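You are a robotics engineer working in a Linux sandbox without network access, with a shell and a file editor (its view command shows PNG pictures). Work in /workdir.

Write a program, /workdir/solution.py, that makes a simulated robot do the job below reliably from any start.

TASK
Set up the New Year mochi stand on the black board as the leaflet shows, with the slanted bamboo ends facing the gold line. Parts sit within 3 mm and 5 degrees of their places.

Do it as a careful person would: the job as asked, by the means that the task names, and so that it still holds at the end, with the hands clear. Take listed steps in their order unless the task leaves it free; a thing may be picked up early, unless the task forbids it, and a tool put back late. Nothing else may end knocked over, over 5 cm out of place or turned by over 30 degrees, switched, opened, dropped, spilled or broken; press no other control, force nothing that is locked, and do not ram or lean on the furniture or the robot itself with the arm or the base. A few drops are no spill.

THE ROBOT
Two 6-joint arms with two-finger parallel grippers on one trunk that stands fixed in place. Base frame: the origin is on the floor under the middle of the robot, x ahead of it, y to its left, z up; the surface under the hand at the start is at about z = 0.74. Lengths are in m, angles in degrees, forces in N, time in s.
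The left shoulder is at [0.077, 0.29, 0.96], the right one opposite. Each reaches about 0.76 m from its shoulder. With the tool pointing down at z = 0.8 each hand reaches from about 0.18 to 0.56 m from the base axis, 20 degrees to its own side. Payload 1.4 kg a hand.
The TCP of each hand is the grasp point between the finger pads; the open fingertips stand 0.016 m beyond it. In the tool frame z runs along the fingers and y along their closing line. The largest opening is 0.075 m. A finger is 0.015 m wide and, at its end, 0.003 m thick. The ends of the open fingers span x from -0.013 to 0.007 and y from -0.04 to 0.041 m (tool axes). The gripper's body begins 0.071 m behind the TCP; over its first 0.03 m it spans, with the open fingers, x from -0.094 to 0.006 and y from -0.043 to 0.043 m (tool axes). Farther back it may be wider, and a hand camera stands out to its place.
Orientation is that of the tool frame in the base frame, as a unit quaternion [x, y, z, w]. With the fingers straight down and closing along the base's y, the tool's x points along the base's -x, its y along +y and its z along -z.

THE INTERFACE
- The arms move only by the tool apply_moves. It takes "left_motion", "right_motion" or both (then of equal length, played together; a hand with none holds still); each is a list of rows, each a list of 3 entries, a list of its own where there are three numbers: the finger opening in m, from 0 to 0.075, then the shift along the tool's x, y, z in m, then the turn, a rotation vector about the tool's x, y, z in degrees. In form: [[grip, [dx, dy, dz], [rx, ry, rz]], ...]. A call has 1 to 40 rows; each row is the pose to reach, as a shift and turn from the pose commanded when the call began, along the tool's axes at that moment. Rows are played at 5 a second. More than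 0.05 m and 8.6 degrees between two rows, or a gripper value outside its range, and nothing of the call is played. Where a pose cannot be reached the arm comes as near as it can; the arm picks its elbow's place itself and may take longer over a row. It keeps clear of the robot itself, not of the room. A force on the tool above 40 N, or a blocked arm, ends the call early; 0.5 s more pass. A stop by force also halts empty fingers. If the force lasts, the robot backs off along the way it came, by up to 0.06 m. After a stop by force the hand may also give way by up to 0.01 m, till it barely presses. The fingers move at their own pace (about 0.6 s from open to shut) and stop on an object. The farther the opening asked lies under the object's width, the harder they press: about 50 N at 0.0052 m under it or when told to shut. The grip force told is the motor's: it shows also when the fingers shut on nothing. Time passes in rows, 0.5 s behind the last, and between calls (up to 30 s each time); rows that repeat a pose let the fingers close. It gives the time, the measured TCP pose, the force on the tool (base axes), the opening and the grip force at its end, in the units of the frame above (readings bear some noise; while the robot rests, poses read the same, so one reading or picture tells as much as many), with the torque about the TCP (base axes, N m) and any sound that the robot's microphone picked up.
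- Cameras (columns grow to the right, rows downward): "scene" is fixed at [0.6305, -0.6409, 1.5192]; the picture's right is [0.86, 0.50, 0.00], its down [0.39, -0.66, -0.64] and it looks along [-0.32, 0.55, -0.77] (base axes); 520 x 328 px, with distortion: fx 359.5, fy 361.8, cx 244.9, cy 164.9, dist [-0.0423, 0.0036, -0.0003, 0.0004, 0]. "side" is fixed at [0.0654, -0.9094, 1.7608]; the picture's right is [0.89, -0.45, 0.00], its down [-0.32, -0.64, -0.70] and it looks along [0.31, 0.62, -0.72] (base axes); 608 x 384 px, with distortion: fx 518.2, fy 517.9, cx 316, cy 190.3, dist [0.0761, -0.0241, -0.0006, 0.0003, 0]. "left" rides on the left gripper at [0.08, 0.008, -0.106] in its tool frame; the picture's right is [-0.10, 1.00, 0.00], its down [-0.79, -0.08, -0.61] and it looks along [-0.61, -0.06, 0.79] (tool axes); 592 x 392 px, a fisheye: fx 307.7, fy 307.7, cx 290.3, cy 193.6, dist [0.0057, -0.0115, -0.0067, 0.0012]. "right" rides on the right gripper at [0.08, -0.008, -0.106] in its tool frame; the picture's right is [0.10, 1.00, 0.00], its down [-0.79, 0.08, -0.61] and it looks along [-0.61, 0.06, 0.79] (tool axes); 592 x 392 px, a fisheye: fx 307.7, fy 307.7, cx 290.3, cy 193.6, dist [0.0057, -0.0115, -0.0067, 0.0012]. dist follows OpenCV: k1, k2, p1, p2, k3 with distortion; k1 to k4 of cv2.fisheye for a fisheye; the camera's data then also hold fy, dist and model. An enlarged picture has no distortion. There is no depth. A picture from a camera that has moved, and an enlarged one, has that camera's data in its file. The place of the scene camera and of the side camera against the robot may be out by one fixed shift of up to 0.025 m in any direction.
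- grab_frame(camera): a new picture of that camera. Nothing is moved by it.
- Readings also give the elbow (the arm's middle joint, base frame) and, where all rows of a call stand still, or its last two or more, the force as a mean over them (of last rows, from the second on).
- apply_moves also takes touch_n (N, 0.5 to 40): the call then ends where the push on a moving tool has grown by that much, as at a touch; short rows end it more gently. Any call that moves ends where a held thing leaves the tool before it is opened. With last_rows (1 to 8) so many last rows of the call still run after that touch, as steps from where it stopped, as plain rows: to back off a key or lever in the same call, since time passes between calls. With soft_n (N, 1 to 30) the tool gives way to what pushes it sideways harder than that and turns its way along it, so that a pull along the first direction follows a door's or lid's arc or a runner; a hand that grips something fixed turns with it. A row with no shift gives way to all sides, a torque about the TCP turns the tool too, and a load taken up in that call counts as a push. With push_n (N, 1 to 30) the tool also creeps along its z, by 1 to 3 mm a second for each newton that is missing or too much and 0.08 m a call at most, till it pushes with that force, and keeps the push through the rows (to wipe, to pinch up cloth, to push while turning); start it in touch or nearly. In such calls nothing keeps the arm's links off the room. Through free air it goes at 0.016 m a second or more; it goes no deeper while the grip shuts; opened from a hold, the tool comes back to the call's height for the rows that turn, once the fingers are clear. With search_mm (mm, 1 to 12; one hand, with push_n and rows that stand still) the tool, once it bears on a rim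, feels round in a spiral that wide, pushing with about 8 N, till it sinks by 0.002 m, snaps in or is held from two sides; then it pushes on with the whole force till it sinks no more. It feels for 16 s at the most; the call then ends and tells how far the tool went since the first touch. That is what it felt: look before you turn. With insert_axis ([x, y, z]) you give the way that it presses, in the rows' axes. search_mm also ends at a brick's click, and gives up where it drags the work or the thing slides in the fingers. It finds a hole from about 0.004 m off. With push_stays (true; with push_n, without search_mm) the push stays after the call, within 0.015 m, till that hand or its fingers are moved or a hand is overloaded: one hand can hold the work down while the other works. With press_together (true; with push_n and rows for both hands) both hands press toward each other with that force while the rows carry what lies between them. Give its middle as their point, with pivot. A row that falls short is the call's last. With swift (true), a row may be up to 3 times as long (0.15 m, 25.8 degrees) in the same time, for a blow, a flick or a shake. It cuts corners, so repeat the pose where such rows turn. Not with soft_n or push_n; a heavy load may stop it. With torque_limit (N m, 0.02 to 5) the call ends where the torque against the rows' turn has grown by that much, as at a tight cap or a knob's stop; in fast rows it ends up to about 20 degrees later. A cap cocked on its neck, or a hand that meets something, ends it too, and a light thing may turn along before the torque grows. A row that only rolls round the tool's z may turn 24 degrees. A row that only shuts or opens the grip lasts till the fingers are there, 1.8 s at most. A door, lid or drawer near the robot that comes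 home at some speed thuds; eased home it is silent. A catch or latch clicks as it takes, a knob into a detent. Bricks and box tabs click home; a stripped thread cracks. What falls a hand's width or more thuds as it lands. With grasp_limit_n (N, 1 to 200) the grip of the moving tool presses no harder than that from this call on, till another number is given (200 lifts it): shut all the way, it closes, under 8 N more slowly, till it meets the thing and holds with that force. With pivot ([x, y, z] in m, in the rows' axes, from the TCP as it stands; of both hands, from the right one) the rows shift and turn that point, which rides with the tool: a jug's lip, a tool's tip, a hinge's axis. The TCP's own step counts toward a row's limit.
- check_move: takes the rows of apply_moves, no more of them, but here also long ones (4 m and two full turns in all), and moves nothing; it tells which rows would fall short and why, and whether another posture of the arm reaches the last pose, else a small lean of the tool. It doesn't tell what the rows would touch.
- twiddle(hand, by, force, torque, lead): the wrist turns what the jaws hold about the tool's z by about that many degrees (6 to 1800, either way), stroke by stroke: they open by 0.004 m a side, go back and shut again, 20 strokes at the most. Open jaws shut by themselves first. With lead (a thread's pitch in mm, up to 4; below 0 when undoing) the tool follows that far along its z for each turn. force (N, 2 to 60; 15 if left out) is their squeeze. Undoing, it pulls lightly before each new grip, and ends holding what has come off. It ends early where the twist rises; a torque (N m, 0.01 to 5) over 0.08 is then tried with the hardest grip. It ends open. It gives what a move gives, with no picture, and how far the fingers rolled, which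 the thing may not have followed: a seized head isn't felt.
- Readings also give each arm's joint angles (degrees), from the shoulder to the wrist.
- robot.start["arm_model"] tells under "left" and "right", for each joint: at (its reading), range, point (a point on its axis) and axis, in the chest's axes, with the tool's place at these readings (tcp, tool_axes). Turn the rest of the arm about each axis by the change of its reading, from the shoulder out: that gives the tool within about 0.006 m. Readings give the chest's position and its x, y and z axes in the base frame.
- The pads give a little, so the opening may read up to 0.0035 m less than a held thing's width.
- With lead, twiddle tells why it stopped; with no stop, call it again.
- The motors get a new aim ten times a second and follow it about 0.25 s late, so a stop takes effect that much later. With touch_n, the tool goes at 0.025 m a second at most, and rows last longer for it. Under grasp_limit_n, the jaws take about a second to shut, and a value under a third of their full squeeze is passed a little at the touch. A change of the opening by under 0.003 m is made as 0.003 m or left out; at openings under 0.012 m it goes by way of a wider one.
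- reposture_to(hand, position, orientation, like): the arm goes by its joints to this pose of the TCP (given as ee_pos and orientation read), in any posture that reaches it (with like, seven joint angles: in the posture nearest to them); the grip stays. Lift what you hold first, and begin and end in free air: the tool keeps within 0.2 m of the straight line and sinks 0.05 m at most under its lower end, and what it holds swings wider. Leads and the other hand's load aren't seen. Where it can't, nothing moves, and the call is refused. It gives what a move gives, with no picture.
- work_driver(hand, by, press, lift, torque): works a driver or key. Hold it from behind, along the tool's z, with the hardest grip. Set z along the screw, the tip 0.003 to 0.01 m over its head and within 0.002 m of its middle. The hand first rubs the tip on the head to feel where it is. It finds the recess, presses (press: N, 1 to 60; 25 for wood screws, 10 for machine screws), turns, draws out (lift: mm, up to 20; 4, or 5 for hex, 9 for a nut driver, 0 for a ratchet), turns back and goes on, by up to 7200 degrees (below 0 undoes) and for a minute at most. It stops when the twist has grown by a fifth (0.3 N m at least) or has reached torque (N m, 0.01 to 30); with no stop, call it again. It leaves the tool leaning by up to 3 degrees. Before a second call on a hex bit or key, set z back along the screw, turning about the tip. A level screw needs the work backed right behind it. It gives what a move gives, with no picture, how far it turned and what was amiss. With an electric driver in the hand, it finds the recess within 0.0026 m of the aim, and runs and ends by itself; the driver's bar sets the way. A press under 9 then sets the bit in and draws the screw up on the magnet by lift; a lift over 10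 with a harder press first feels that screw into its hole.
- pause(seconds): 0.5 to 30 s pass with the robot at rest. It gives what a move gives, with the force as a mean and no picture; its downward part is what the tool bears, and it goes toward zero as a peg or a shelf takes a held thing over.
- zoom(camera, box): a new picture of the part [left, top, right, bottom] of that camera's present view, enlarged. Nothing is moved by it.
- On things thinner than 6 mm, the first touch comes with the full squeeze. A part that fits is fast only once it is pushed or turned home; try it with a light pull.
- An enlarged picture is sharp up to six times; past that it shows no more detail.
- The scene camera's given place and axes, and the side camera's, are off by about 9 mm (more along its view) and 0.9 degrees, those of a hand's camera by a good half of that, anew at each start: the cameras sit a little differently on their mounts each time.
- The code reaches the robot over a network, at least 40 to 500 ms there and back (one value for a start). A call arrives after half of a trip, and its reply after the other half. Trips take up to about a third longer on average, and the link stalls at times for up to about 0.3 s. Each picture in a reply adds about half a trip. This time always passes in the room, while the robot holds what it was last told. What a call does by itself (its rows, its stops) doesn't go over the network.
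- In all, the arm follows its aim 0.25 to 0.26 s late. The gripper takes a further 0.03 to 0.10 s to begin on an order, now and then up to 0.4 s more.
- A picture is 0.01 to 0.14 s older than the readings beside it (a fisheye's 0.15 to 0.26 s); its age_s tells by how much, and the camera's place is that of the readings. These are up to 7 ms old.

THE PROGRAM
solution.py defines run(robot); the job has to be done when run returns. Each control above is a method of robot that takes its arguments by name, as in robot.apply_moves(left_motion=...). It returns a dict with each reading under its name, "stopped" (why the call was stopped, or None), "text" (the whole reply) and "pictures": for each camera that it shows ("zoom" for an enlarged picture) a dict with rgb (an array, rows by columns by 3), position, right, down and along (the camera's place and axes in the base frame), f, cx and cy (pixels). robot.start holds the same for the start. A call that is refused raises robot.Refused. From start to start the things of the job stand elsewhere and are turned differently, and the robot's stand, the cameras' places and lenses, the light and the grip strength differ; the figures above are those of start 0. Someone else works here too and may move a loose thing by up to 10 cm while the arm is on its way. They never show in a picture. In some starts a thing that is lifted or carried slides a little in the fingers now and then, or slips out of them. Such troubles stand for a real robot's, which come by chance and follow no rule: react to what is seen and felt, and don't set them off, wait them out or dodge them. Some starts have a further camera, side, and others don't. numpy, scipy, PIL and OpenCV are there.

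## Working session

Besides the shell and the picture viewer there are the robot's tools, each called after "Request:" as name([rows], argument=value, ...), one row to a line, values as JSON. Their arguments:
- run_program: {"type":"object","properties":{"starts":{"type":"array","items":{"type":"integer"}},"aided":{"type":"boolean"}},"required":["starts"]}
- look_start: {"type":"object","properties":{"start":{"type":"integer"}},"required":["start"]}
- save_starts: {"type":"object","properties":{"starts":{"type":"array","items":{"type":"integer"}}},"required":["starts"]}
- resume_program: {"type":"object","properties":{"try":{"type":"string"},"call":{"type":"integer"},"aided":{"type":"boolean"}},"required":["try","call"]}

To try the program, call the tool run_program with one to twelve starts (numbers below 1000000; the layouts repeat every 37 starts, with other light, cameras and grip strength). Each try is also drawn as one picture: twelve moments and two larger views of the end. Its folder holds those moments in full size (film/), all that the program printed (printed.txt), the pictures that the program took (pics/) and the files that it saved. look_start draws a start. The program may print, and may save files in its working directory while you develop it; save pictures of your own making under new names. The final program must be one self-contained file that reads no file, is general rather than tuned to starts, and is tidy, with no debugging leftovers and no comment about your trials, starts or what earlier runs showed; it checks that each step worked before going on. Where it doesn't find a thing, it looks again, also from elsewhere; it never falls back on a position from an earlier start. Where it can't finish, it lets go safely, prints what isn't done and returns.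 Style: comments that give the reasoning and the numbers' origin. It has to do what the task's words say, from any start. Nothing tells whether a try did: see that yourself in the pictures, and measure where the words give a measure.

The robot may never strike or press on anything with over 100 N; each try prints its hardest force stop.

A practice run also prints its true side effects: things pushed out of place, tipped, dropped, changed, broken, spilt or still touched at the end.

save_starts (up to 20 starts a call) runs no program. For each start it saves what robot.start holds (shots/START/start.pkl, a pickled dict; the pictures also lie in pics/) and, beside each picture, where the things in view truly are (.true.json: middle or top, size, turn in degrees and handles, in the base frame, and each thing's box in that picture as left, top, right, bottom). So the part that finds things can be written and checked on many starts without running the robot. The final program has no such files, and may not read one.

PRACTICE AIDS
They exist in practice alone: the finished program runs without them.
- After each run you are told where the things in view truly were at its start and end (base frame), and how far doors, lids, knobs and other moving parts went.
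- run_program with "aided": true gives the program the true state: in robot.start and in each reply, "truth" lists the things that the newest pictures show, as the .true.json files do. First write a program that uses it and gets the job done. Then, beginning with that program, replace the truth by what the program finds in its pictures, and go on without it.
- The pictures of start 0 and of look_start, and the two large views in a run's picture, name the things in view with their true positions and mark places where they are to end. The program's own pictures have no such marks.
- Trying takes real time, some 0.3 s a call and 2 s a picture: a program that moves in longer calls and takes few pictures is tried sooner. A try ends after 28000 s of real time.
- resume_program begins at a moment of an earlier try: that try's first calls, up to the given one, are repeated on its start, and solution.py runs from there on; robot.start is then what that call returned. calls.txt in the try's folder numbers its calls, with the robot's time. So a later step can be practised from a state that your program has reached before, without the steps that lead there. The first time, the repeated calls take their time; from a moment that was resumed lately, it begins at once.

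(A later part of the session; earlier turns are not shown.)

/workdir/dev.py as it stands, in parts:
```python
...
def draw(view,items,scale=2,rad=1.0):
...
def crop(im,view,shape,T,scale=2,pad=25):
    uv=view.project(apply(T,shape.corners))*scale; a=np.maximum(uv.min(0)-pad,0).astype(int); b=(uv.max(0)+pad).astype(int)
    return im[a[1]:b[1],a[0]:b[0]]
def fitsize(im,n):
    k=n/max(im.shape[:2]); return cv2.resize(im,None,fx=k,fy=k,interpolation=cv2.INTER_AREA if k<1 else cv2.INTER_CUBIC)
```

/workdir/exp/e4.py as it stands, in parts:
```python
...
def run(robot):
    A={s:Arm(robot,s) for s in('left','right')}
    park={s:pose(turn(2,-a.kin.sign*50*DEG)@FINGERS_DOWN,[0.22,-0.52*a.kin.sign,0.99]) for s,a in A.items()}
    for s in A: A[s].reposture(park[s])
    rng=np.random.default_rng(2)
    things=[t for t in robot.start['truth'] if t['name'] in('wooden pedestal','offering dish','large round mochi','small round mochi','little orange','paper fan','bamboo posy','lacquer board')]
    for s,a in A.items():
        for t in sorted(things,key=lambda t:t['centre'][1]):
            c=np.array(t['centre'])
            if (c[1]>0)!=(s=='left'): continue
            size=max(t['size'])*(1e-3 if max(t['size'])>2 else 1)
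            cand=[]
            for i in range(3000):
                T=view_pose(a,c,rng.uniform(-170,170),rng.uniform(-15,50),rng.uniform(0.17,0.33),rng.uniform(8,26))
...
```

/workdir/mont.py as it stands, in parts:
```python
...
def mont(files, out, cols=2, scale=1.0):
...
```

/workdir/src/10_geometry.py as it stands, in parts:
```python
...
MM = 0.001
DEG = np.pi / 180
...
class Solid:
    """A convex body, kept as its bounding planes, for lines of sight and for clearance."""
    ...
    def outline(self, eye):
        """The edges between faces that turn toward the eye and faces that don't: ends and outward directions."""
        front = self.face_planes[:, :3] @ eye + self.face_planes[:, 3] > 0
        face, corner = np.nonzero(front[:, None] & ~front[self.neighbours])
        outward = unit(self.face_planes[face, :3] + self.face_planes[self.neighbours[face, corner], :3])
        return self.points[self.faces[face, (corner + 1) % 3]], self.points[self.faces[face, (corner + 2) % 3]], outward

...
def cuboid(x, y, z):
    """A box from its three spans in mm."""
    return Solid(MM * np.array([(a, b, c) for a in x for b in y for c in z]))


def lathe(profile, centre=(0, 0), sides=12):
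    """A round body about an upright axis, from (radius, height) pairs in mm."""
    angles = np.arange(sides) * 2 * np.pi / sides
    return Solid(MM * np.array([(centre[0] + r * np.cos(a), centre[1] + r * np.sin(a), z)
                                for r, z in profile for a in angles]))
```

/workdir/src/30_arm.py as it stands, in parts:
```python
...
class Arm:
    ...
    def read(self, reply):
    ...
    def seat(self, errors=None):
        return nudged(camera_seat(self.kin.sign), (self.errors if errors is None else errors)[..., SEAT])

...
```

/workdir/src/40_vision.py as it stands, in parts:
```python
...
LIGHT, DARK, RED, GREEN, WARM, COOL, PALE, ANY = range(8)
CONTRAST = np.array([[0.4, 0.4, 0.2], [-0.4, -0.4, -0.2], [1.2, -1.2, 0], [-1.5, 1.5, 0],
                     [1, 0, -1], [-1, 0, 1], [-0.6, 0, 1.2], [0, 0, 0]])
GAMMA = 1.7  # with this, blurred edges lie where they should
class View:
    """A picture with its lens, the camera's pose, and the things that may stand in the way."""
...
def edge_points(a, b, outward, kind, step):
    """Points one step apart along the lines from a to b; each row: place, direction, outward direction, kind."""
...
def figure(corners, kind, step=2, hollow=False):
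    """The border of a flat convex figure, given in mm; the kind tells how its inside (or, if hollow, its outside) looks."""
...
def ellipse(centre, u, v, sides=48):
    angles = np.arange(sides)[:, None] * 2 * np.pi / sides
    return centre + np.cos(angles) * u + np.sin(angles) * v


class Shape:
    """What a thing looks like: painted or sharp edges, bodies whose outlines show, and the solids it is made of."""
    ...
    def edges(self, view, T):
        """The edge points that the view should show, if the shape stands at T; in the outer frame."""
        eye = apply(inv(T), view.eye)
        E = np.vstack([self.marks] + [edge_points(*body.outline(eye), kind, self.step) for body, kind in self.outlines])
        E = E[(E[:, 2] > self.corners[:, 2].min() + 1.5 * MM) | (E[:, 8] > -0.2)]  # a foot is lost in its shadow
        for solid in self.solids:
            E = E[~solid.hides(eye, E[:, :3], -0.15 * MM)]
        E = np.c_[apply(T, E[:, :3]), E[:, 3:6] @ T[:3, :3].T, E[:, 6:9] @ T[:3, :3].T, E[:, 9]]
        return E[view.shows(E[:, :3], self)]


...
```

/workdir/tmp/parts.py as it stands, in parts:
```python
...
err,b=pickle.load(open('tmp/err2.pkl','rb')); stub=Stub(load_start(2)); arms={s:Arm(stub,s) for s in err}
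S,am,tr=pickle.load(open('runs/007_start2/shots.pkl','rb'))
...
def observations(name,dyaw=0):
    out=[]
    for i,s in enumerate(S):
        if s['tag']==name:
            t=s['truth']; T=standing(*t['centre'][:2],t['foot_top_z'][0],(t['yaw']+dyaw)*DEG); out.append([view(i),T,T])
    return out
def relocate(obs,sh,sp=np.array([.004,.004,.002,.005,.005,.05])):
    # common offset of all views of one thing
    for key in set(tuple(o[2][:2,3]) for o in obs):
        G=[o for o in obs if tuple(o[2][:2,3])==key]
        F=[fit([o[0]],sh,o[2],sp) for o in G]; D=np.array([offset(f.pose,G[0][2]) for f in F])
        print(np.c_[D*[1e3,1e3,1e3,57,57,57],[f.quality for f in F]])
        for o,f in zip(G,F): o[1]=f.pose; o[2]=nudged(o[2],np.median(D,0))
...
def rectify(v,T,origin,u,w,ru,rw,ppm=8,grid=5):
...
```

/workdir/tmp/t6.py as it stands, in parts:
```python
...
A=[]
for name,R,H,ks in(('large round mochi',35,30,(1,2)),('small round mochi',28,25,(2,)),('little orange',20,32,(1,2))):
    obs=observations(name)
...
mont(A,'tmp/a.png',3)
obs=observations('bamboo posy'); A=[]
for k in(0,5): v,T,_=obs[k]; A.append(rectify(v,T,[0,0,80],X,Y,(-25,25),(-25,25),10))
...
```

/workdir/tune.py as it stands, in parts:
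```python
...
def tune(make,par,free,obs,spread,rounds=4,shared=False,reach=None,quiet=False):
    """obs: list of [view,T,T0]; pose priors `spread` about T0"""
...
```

View /workdir/tmp/b.png

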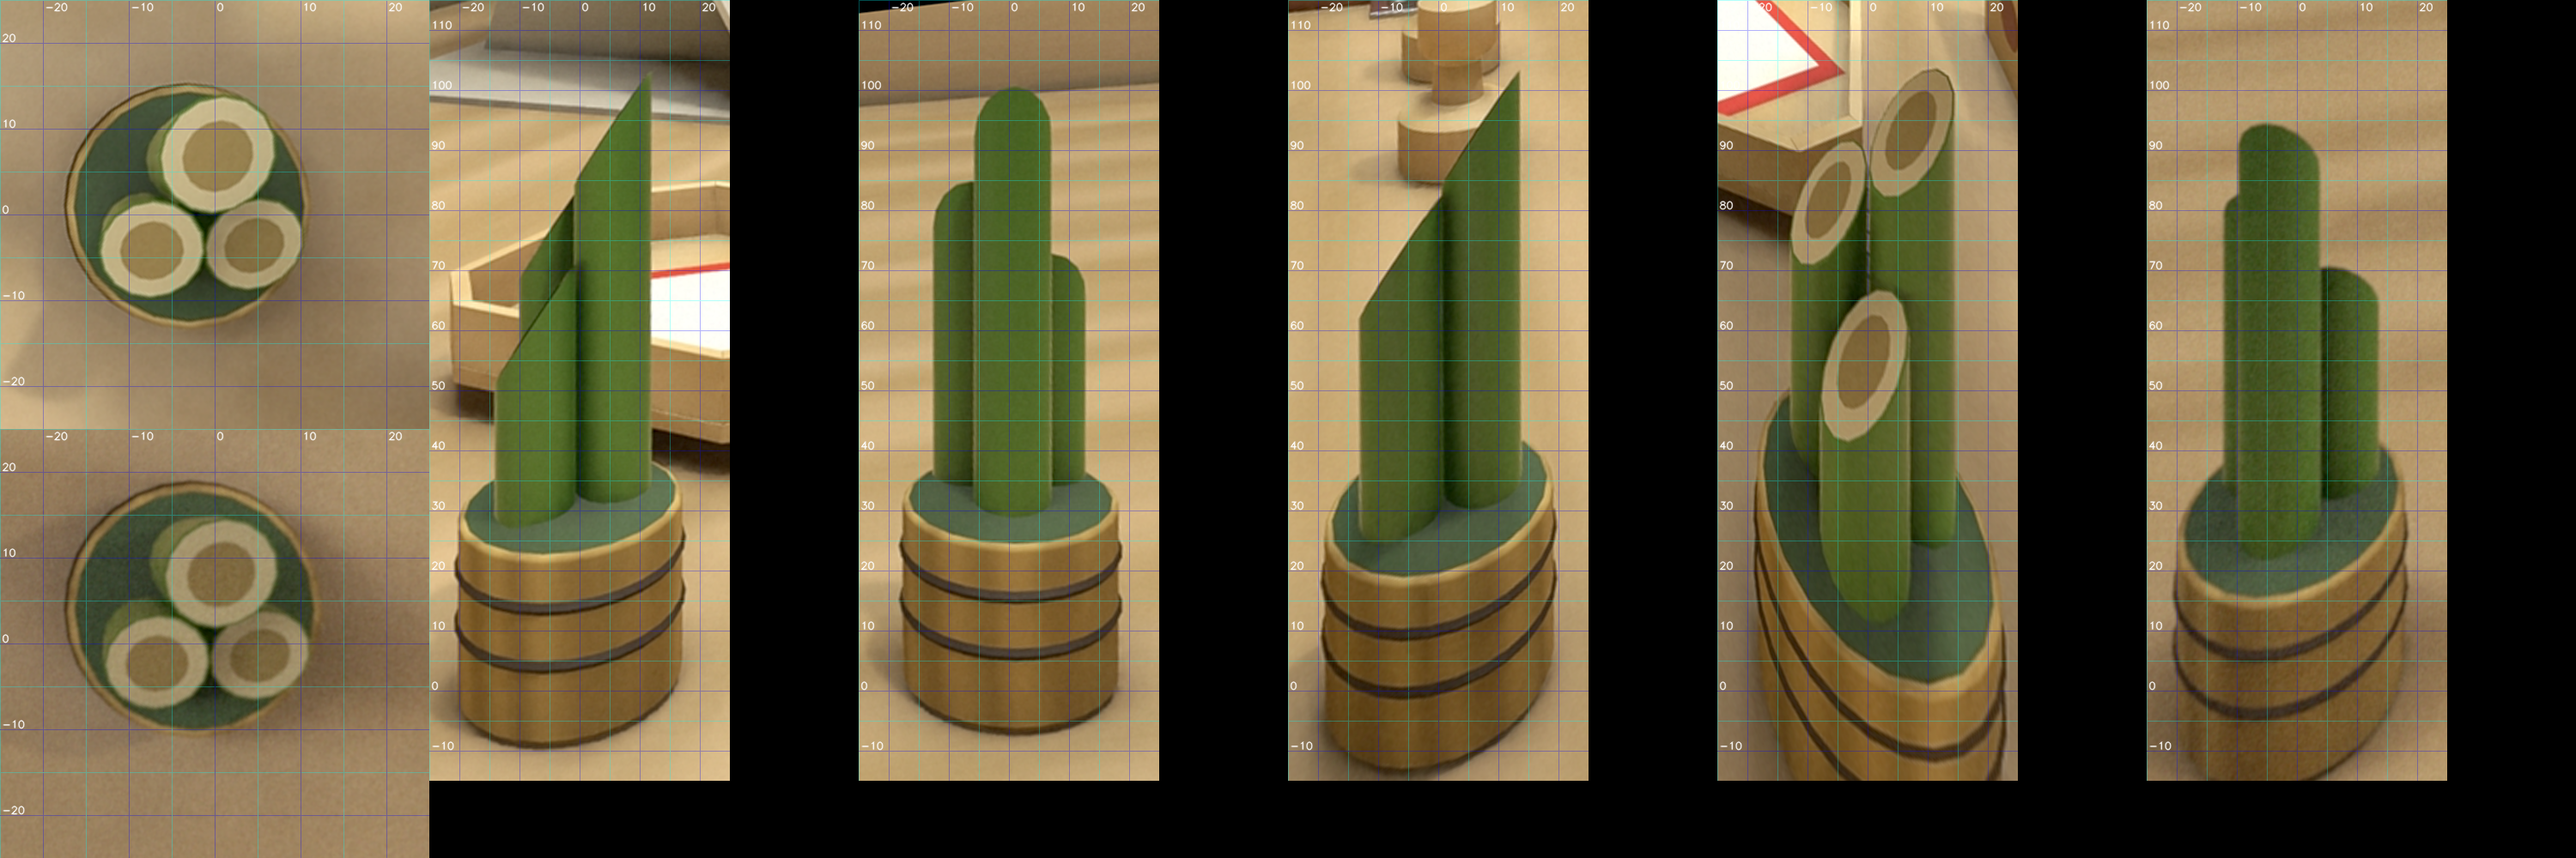

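View /workdir/tmp/a.png

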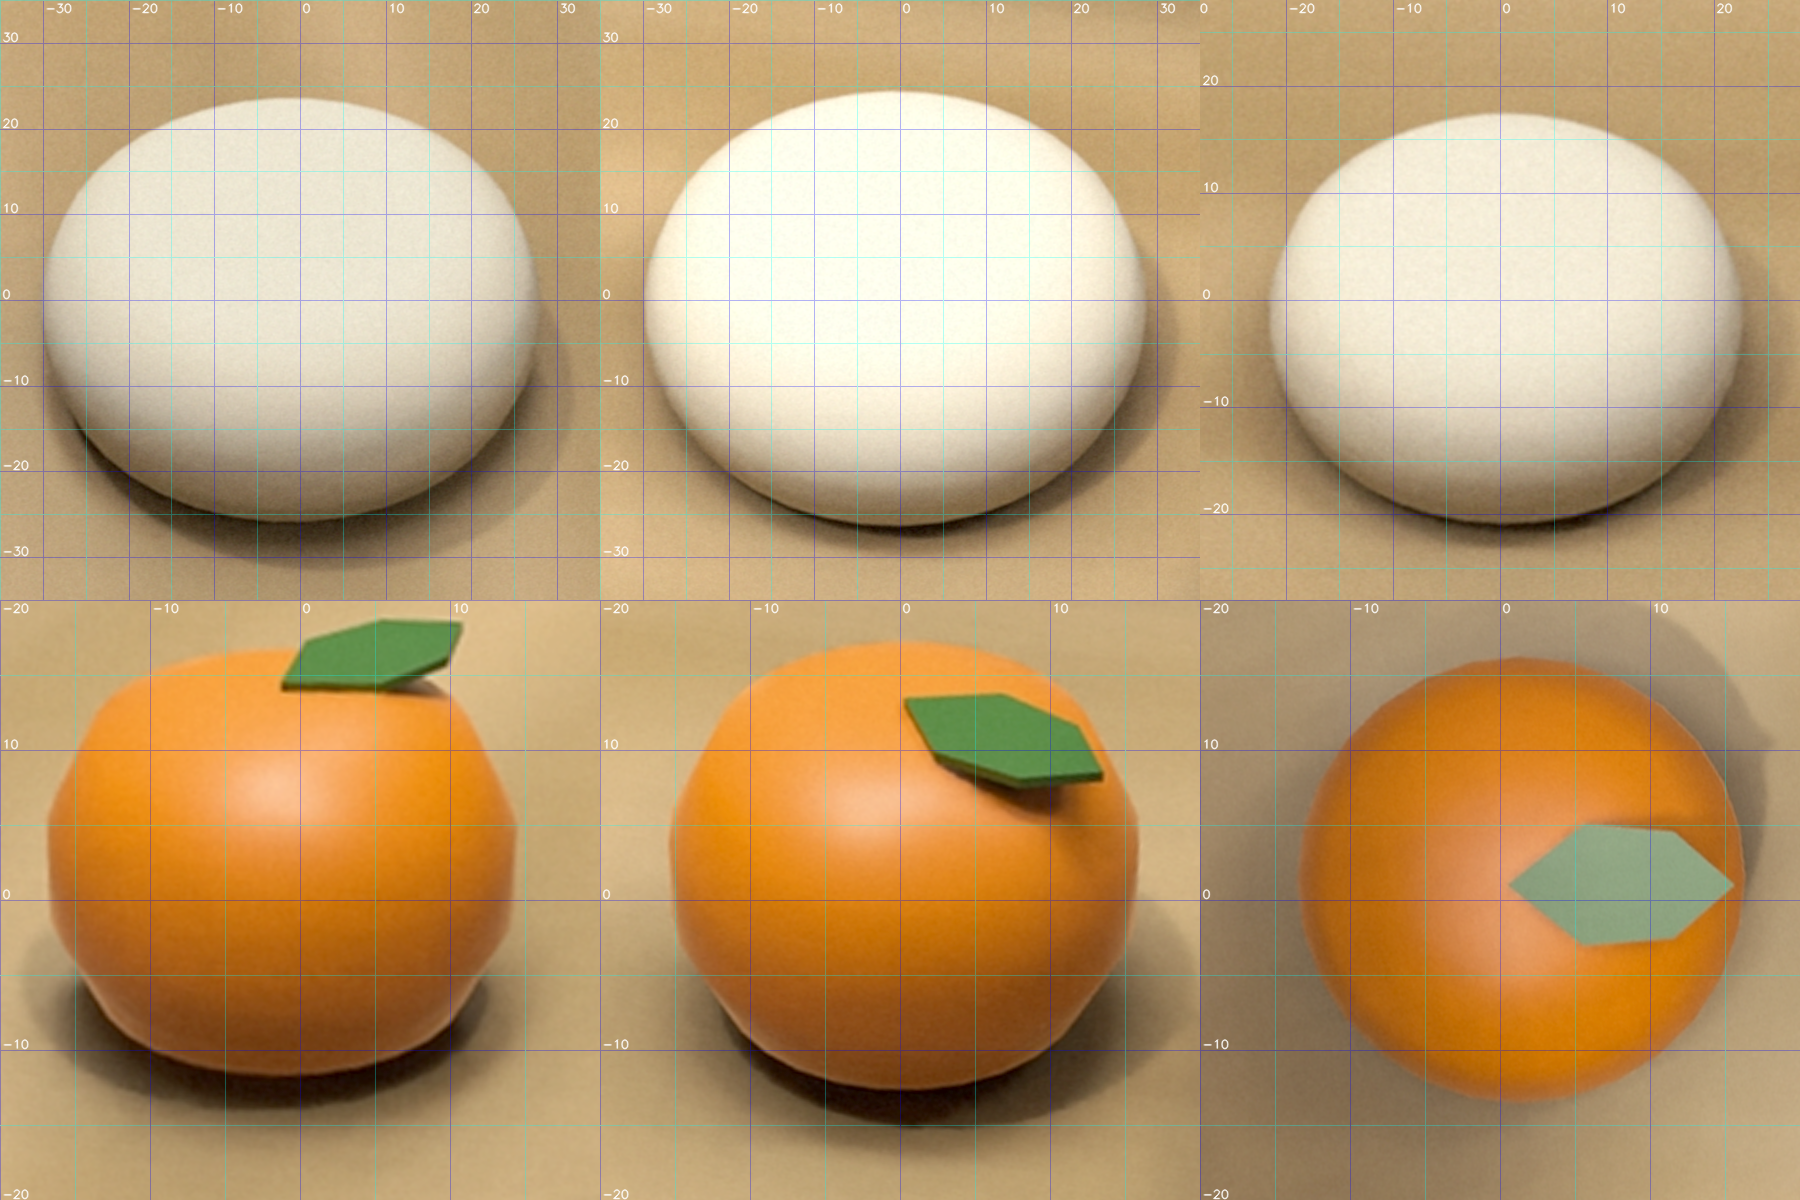

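```bash
cd /workdir; cat > tmp/t7.py <<'E'
from parts import *
A=[]
def show(obs,sh,n=300): A.extend(fitsize(crop(draw(v,[(sh,T)],2,2),v,sh,T),n) for v,T,_ in obs)
sp=np.array([.004,.004,.001,.003,.003,.001])
def mochi(R,H):
    zs=np.array([0,.12,.3,.5,.7,.87,1])
    def make(p):
        body=lathe([(p[f'r{i}'],z*H) for i,z in enumerate(zs)],sides=40)
        return Shape([body],[],[(body,PALE)],1.5)
    return make,{f'r{i}':r*R for i,r in enumerate([.8,.93,1,.99,.9,.76,.5])}
for name,R,H in(('large round mochi',29,23),('small round mochi',22,19)):
    make,par=mochi(R,H); obs=observations(name); relocate(obs,make(par),sp)
    par=tune(make,par,list(par),obs,[.001,.001,.0002,.003,.003,.001],6,quiet=True); relocate(obs,make(par),sp); show(obs,make(par)); print(np.array(list(par.values()))/R)
def orange(p):
    p=NS(**p)
    body=lathe([(p.r0,0),(p.r1,p.z1),(p.r2,p.z2),(p.r3,p.z3),(p.r4,24.5)],sides=40)
    pts=[(p.x0,0),(p.x1,p.y1),(p.x2,p.y2),(p.x3,0),(p.x2,-p.y2),(p.x1,-p.y1)]
    leaf=Solid(MM*np.array([(x,y,p.lz+p.ls*x/10-d) for x,y in pts for d in(0,.6)]))
    return Shape([body,leaf],[],[(body,WARM),(leaf,GREEN)],1)
par=dict(r0=11.5,r1=15.5,z1=9,r2=15.5,z2=15,r3=12,z3=23,r4=8,x0=-.5,x1=4.5,y1=4,x2=10.5,y2=3.6,x3=14.5,lz=25.5,ls=1)
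obs=observations('little orange'); sp[5]=.1; relocate(obs,orange(par),sp)
par=tune(orange,par,list(par),obs,[.001,.001,.0002,.003,.003,.01],8,quiet=True); relocate(obs,orange(par),sp); show(obs,orange(par))
def posy(p):
    p=NS(**p)
    pot=lathe([(p.r,0),(p.r,p.h-.7),(p.r-.7,p.h)],sides=32); solids=[pot]; outl=[]
    marks=[figure(ellipse([0,0,p.h+.2],[p.g,0,0],[0,p.g,0]),GREEN)]
    for zb in(p.b1,p.b2):
        for s in(1,-1):
            m=figure(ellipse([0,0,zb+s*p.bw],[p.r+.3,0,0],[0,p.r+.3,0]),DARK); m[:,6:9]=[0,0,s]; marks.append(m)
    for x,y,z in((p.x0,0,p.z0),(p.x1,p.y1,p.z1),(p.x1,-p.y1,p.z2)):
        cut=ellipse([x,y,z],[p.s,0,p.s*p.k/5],[0,p.s,0],24)
        st=Solid(MM*np.vstack([cut,cut*[1,1,0]+[0,0,p.h]])); solids.append(st); outl.append((st,GREEN))
        marks+=[figure(ellipse([x,y,z+.2],[r,0,r*p.k/5],[0,r,0],24),LIGHT,1.5,r<5) for r in(p.co,p.ci)]
    return Shape(solids,marks,outl+[(pot,ANY)])
par=dict(r=18,h=32,g=17,b1=13,b2=23,bw=.8,x0=7,x1=-4,y1=6.3,z0=92,z1=74,z2=63,s=6.2,k=7.2,co=5.9,ci=3.7)
obs=observations('bamboo posy',90); sp=np.array([.003,.003,.001,.003,.003,.02]); relocate(obs,posy(par),sp)
par=tune(posy,par,list(par),obs,[.001,.001,.0003,.003,.003,.01],9,quiet=True); relocate(obs,posy(par),sp); show(obs,posy(par))
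def fan(p):
    p=NS(**p)
    ang=np.linspace(-p.a,p.a,11)*DEG; rim=np.c_[0*ang,p.R*np.sin(ang),p.z+p.R*np.cos(ang)]; hub=np.array([0,0,p.z])
    leaf=Solid(MM*np.vstack([np.vstack([rim,hub])+[s*p.t,0,0] for s in(1,-1)])); stem=cuboid((-p.st,p.st),(-p.w,p.w),(0,p.top))
    marks=[]
    for s in(1,-1):
        for i in(1,2,3,4,6,7,8,9):
            out=np.array([[0,np.cos(ang[i]),-np.sin(ang[i])]])*(1 if i in(1,3,6,8) else -1); d=[s*(p.t+.1),0,0]
            marks.append(edge_points(MM*(hub*.7+rim[i:i+1]*.3+d),MM*(rim[i:i+1]+d),out,RED,3*MM))
    return Shape([leaf,stem],marks,[(leaf,WARM),(stem,RED)])
par=dict(a=65,R=52,z=108,t=1.5,st=2,w=5,top=116)
obs=observations('paper fan',90); sp=np.array([.003,.003,.001,.02,.02,.02]); relocate(obs,fan(par),sp)
par=tune(fan,par,['a','z','t','st','w'],obs,[.001,.001,.0003,.01,.01,.01],6,quiet=True); relocate(obs,fan(par),sp); show(obs,fan(par))
mont(A,'tmp/a.png',5)
E
python3 tmp/t7.py
```

```text
[[ 0.407 -0.718 -0.726 -0.001  0.015 -0.002  0.792]
 [-0.604  2.938 -0.218 -0.045  0.029 -0.001  0.49 ]
 [ 2.158  1.128  0.397 -0.041  0.079 -0.     0.514]
 [ 1.321 -2.764  0.45  -0.005  0.076 -0.001  0.507]
 [-3.531  0.179  0.337 -0.001  0.037 -0.     0.549]]
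{'r0': 22.54, 'r1': 25.47, 'r2': 28.79, 'r3': 28.69, 'r4': 27.27, 'r5': 21.79, 'r6': 12.49} q [0.78 0.67 0.6  0.62 0.77] rms 0.419
[[-0.002 -0.738 -0.254 -0.015 -0.004 -0.002  0.812]
 [-1.293  1.396 -0.481  0.038  0.011 -0.     0.697]
 [-1.954  0.146  2.35   0.031 -0.151 -0.001  0.72 ]
 [ 0.368 -2.723 -0.542  0.049  0.047  0.001  0.598]
 [-2.576 -1.394  0.978  0.097  0.027  0.001  0.71 ]]
[0.777 0.878 0.993 0.989 0.94  0.752 0.431]
[[-2.047 -0.796  2.473 -0.013 -0.005  0.     0.845]
 [ 0.646 -2.874  0.381  0.001 -0.022 -0.     0.564]
 [ 0.811 -0.525  1.209 -0.004 -0.003  0.     0.583]
 [-1.521  2.172 -0.839 -0.031  0.005  0.001  0.633]
 [-0.992 -2.363  2.027 -0.039  0.01   0.     0.614]]
{'r0': 18.81, 'r1': 20.19, 'r2': 22.04, 'r3': 21.91, 'r4': 20.74, 'r5': 17.61, 'r6': 10.35} q [0.81 0.76 0.9  0.68 0.92] rms 0.379
[[-1.028  0.013  0.237  0.001 -0.008  0.     0.833]
 [ 1.169 -0.055  0.172 -0.131 -0.021  0.001  0.743]
 [ 1.017  0.285 -0.283  0.001 -0.05   0.001  0.905]
 [-1.     1.276 -1.238  0.05   0.023 -0.001  0.696]
 [ 0.29  -1.2   -0.038 -0.069  0.029  0.     0.881]]
[0.855 0.918 1.002 0.996 0.943 0.801 0.47 ]
[[ 0.681 -0.91   0.905  0.049 -0.029  0.422  0.808]
 [ 2.048 -1.216 -0.5    0.012 -0.03  -6.385  0.523]
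 [ 0.869 -0.21  -0.652  0.02   0.071  0.235  0.441]
 [-2.478 -0.598 -0.593  0.019  0.023  2.559  0.575]
 [ 1.192 -0.583 -1.093  0.027 -0.075 -2.678  0.702]]
{'r0': 9.72, 'r1': 15.38, 'z1': 9.89, 'r2': 15.56, 'z2': 15.75, 'r3': 12.56, 'z3': 22.65, 'r4': 8.4, 'x0': -0.06, 'x1': 5.01, 'y1': 4.06, 'x2': 11.08, 'y2': 3.58, 'x3': 15.13, 'lz': 26.39, 'ls': -0.09} q [0.99 0.91 0.93 0.89 0.92] rms 0.29
[[-0.198 -0.284  0.01  -0.041  0.053 -0.154  0.993]
 [ 0.431  0.827  0.285 -0.002 -0.021 -0.033  0.919]
 [-0.12   0.447 -0.114  0.023 -0.06  -0.403  0.949]
 [-2.68   0.849 -0.21  -0.007  0.052  0.365  0.871]
 [-0.422  0.546  0.005 -0.021 -0.    -0.141  0.862]]
[[-1.505 -0.184  0.2    0.116  0.103  0.087  0.595]
 [ 0.635 -0.358  1.551 -0.102 -0.166  2.299  0.549]
 [ 0.716 -0.538 -0.124  0.085 -0.053 -1.9    0.467]
 [-2.003 -0.531  2.076  0.092  0.17   0.132  0.519]
 [ 0.241 -1.546  0.475 -0.189  0.065  2.113  0.48 ]]
[[ 0.205 -0.525  2.226  0.035  0.283  0.08   0.608]
 [ 0.941  0.81   1.891 -0.089  0.222  0.752  0.557]
 [-3.473 -1.237  3.191  0.085  0.013 -0.185  0.533]
 [-0.532  0.35   2.177 -0.007  0.284 -0.568  0.666]
 [-0.211  0.88   1.858 -0.129  0.115  2.013  0.566]]
{'r': 17.96, 'h': 30.09, 'g': 16.91, 'b1': 13.54, 'b2': 22.47, 'bw': 1.04, 'x0': 6.9, 'x1': -4.16, 'y1': 6.62, 'z0': 92.28, 'z1': 74.33, 'z2': 62.3, 's': 6.12, 'k': 7.43, 'co': 6.01, 'ci': 3.76} q [0.75 0.8  0.85 0.81 0.82 0.68 0.83 0.82 0.73 0.7 ] rms 0.384
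[[ 0.053 -0.826 -1.015 -0.003  0.271  0.119  0.746]
 [ 0.717  1.106 -0.191  0.041 -0.097  0.138  0.806]
 [-0.401 -0.398 -0.053 -0.016 -0.242 -0.275  0.832]
 [-0.402 -0.705  0.01   0.084  0.064 -1.028  0.818]
 [-0.262  0.146 -0.968 -0.01   0.001  0.203  0.822]]
[[-1.852  0.198 -0.872 -0.082  0.092  0.178  0.676]
 [ 0.329  0.227  0.864 -0.043 -0.236  0.586  0.827]
 [-0.505 -0.03   0.456 -0.088 -0.124 -0.702  0.802]
 [-2.031  0.536  0.644  0.06   0.086  0.561  0.738]
 [ 0.087 -0.796  0.247 -0.156 -0.232  0.477  0.7  ]]
[[ 1.361  0.037  0.269  0.012 -1.278 -0.482  0.781]
 [ 2.289 -0.505  1.302 -0.225 -1.299 -0.362  0.856]
 [ 2.003  0.136  0.689  0.026 -1.398 -0.278  0.908]
 [ 2.513 -0.766  0.647 -0.238 -1.458 -0.374  0.907]
 [ 1.54   0.766 -0.041  0.069 -1.217 -0.483  0.823]]
{'a': 64.9, 'z': 108.33, 't': 1.46, 'st': 2.02, 'w': 4.97} q [0.79 0.85 0.91 0.91 0.82] rms 0.29
[[-0.558  0.327 -0.004  0.114 -0.016 -0.109  0.79 ]
 [ 0.254 -0.439  0.4   -0.286 -0.087 -0.065  0.853]
 [-0.186 -0.091 -0.203  0.01  -0.127  0.124  0.91 ]
 [ 0.56  -0.806 -0.09  -0.279 -0.328 -0.067  0.904]
 [-0.625  0.141 -0.398  0.021  0.063 -0.108  0.819]]
```

View /workdir/tmp/a.png

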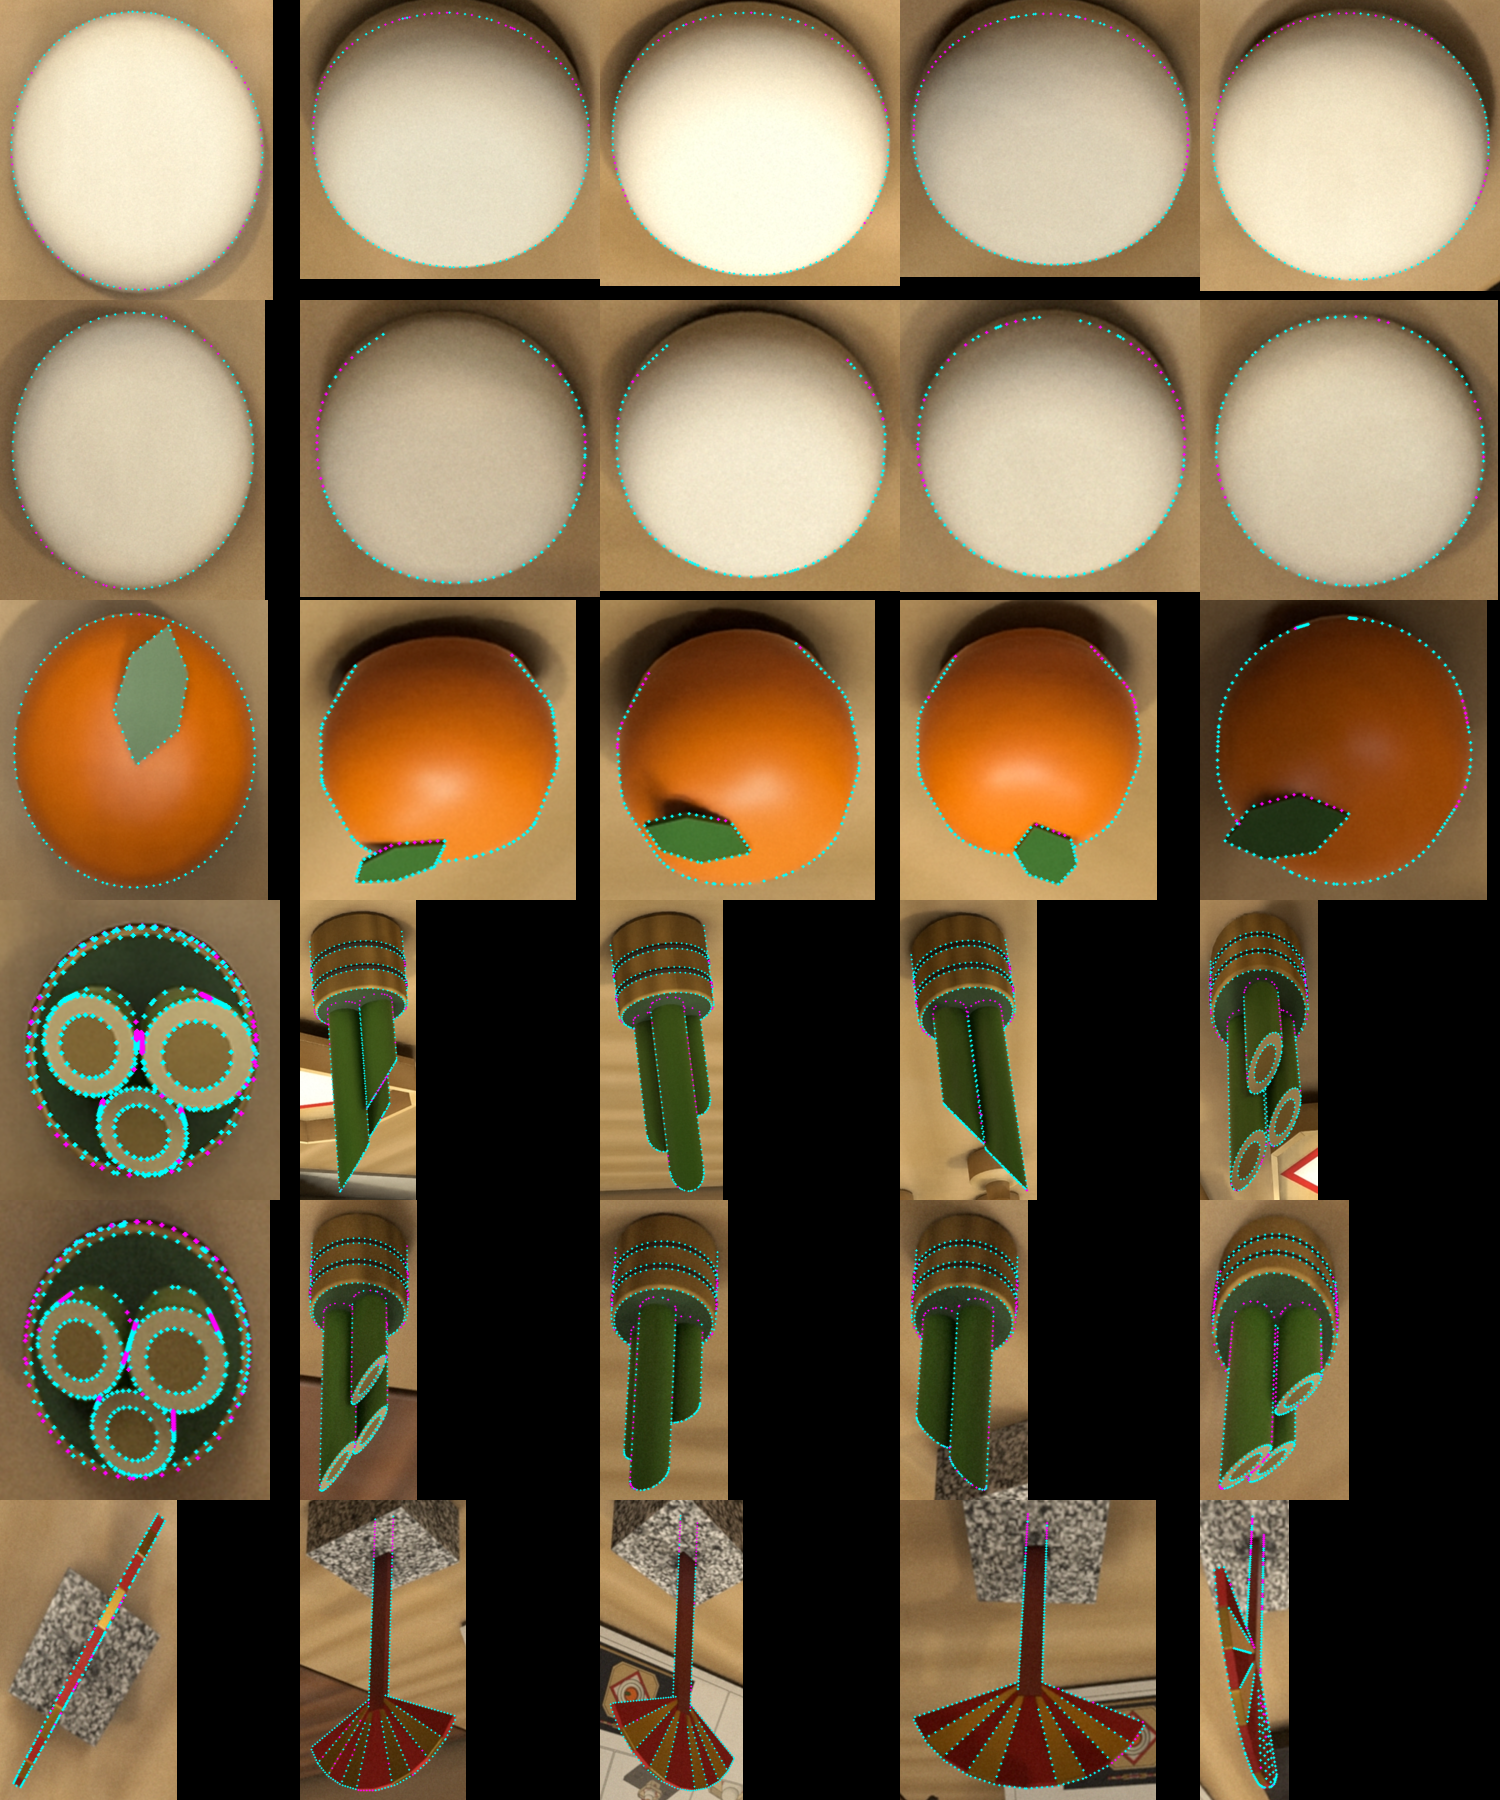

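```bash
cd /workdir; python3 - <<'E'
s=open('src/40_vision.py').read()
s=s.replace('''        E = np.vstack([self.marks] + [edge_points(*body.outline(eye), kind, self.step) for body, kind in self.outlines])
        E = E[(E[:, 2] > self.corners[:, 2].min() + 1.5 * MM) | (E[:, 8] > -0.2)]  # a foot is lost in its shadow
''','''        E = np.vstack([self.marks[:0]] + [edge_points(*body.outline(eye), kind, self.step) for body, kind in self.outlines])
        E = E[(E[:, 2] > self.corners[:, 2].min() + 0.1 * MM) | (E[:, 8] > -0.2)]  # a foot is lost in its shadow
        E[(E[:, 9] == PALE) & (E[:, 8] < -0.15), 9] = ANY  # a white underside takes the colour of what is below it
        E = np.vstack([self.marks, E])
''').replace("[-0.6, 0, 1.2]","[-0.4, 0, 1.1]")
open('src/40_vision.py','w').write(s)
E
cat > tmp/t8.py <<'E'
from parts import *
A=[]
def show(obs,sh,n=300): A.extend(fitsize(crop(draw(v,[(sh,T)],2,2),v,sh,T),n) for v,T,_ in obs)
sp=np.array([.002,.002,.001,.003,.003,.001])
def mochi(R,H):
    zs=np.array([0,.06,.15,.3,.45,.62,.78,.9,1])
    def make(p):
        body=lathe([(p[f'r{i}'],z*H) for i,z in enumerate(zs)],sides=40)
        return Shape([body],[],[(body,PALE)],1.5)
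    return make,{f'r{i}':r*R for i,r in enumerate([.8,.91,.965,1,1,.96,.87,.74,.5])}
for name,R,H in(('large round mochi',29,23),('small round mochi',22,19)):
    make,par=mochi(R,H); obs=observations(name); relocate(obs,make(par),sp)
    par=tune(make,par,list(par),obs,[.001,.001,.0002,.003,.003,.001],8,quiet=True); relocate(obs,make(par),sp); show(obs,make(par)); print(np.array(list(par.values()))/R)
# fingers
for i in(20,54,56):
    s=S[i]; a=arms[s['side']]; a.errors=err[a.side]; v=View(s['pic'],a.seat()); print(s['w'])
    A.append(fitsize(rectify(v,np.eye(4),[7,0,0],Y,Z,(-50,50) if i!=56 else(-25,25),(-60,40) if i!=56 else(-25,25),6 if i!=56 else 12),600))
mont(A[:10],'tmp/a.png',5); mont(A[10:],'tmp/b.png',3); mont(['tmp/a.png','tmp/b.png'],'tmp/a.png',1)
E
python3 tmp/t8.py
```

```text
[[ 0.453 -0.765 -2.088  0.006  0.008 -0.     0.793]
 [-0.76   2.111 -0.389 -0.055  0.011 -0.     0.517]
 [-0.869  0.463  2.281  0.053 -0.15  -0.001  0.566]
 [ 0.336 -2.13   0.644  0.093  0.083  0.     0.541]
 [-2.895 -0.683  0.893  0.115  0.016  0.001  0.549]]
{'r0': 25.65, 'r1': 26.58, 'r2': 28.63, 'r3': 29.0, 'r4': 28.59, 'r5': 27.76, 'r6': 24.31, 'r7': 20.5, 'r8': 14.21} q [0.71 0.59 0.63 0.61 0.84] rms 0.508
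[[ 1.162 -0.075 -0.074  0.001 -0.    -0.001  0.771]
 [-0.724 -0.115  2.18   0.301 -0.075  0.001  0.48 ]
 [ 1.37   1.313  1.194  0.031  0.013 -0.001  0.595]
 [ 0.754 -1.183  1.085  0.033 -0.03   0.001  0.631]
 [-2.29   0.327 -0.108  0.07   0.065  0.002  0.844]]
[0.885 0.916 0.987 1.    0.986 0.957 0.838 0.707 0.49 ]
[[-2.014 -0.761  1.331  0.024  0.002 -0.     0.876]
 [ 0.683 -2.6   -0.064  0.011  0.067 -0.     0.752]
 [-1.44  -0.539  2.324  0.023 -0.273  0.     0.698]
 [-1.588  1.789 -1.018  0.019  0.039 -0.     0.738]
 [-0.66  -1.883  1.864 -0.078  0.04   0.001  0.833]]
{'r0': 19.88, 'r1': 20.25, 'r2': 20.01, 'r3': 21.7, 'r4': 22.0, 'r5': 21.34, 'r6': 20.28, 'r7': 15.1, 'r8': 12.65} q [0.82 0.83 0.97 0.77 0.94] rms 0.325
[[-0.576 -0.004  0.085  0.023  0.01   0.001  0.866]
 [ 1.498  0.499 -0.164  0.005  0.002  0.     0.823]
 [ 0.188  0.214 -0.093  0.016  0.     0.     0.961]
 [-0.985 -0.085 -0.452 -0.013  0.005  0.     0.777]
 [ 0.988 -0.693  0.337 -0.009 -0.008  0.001  0.945]]
[0.904 0.92  0.91  0.986 1.    0.97  0.922 0.686 0.575]
0.075
0.075
0.0251
```

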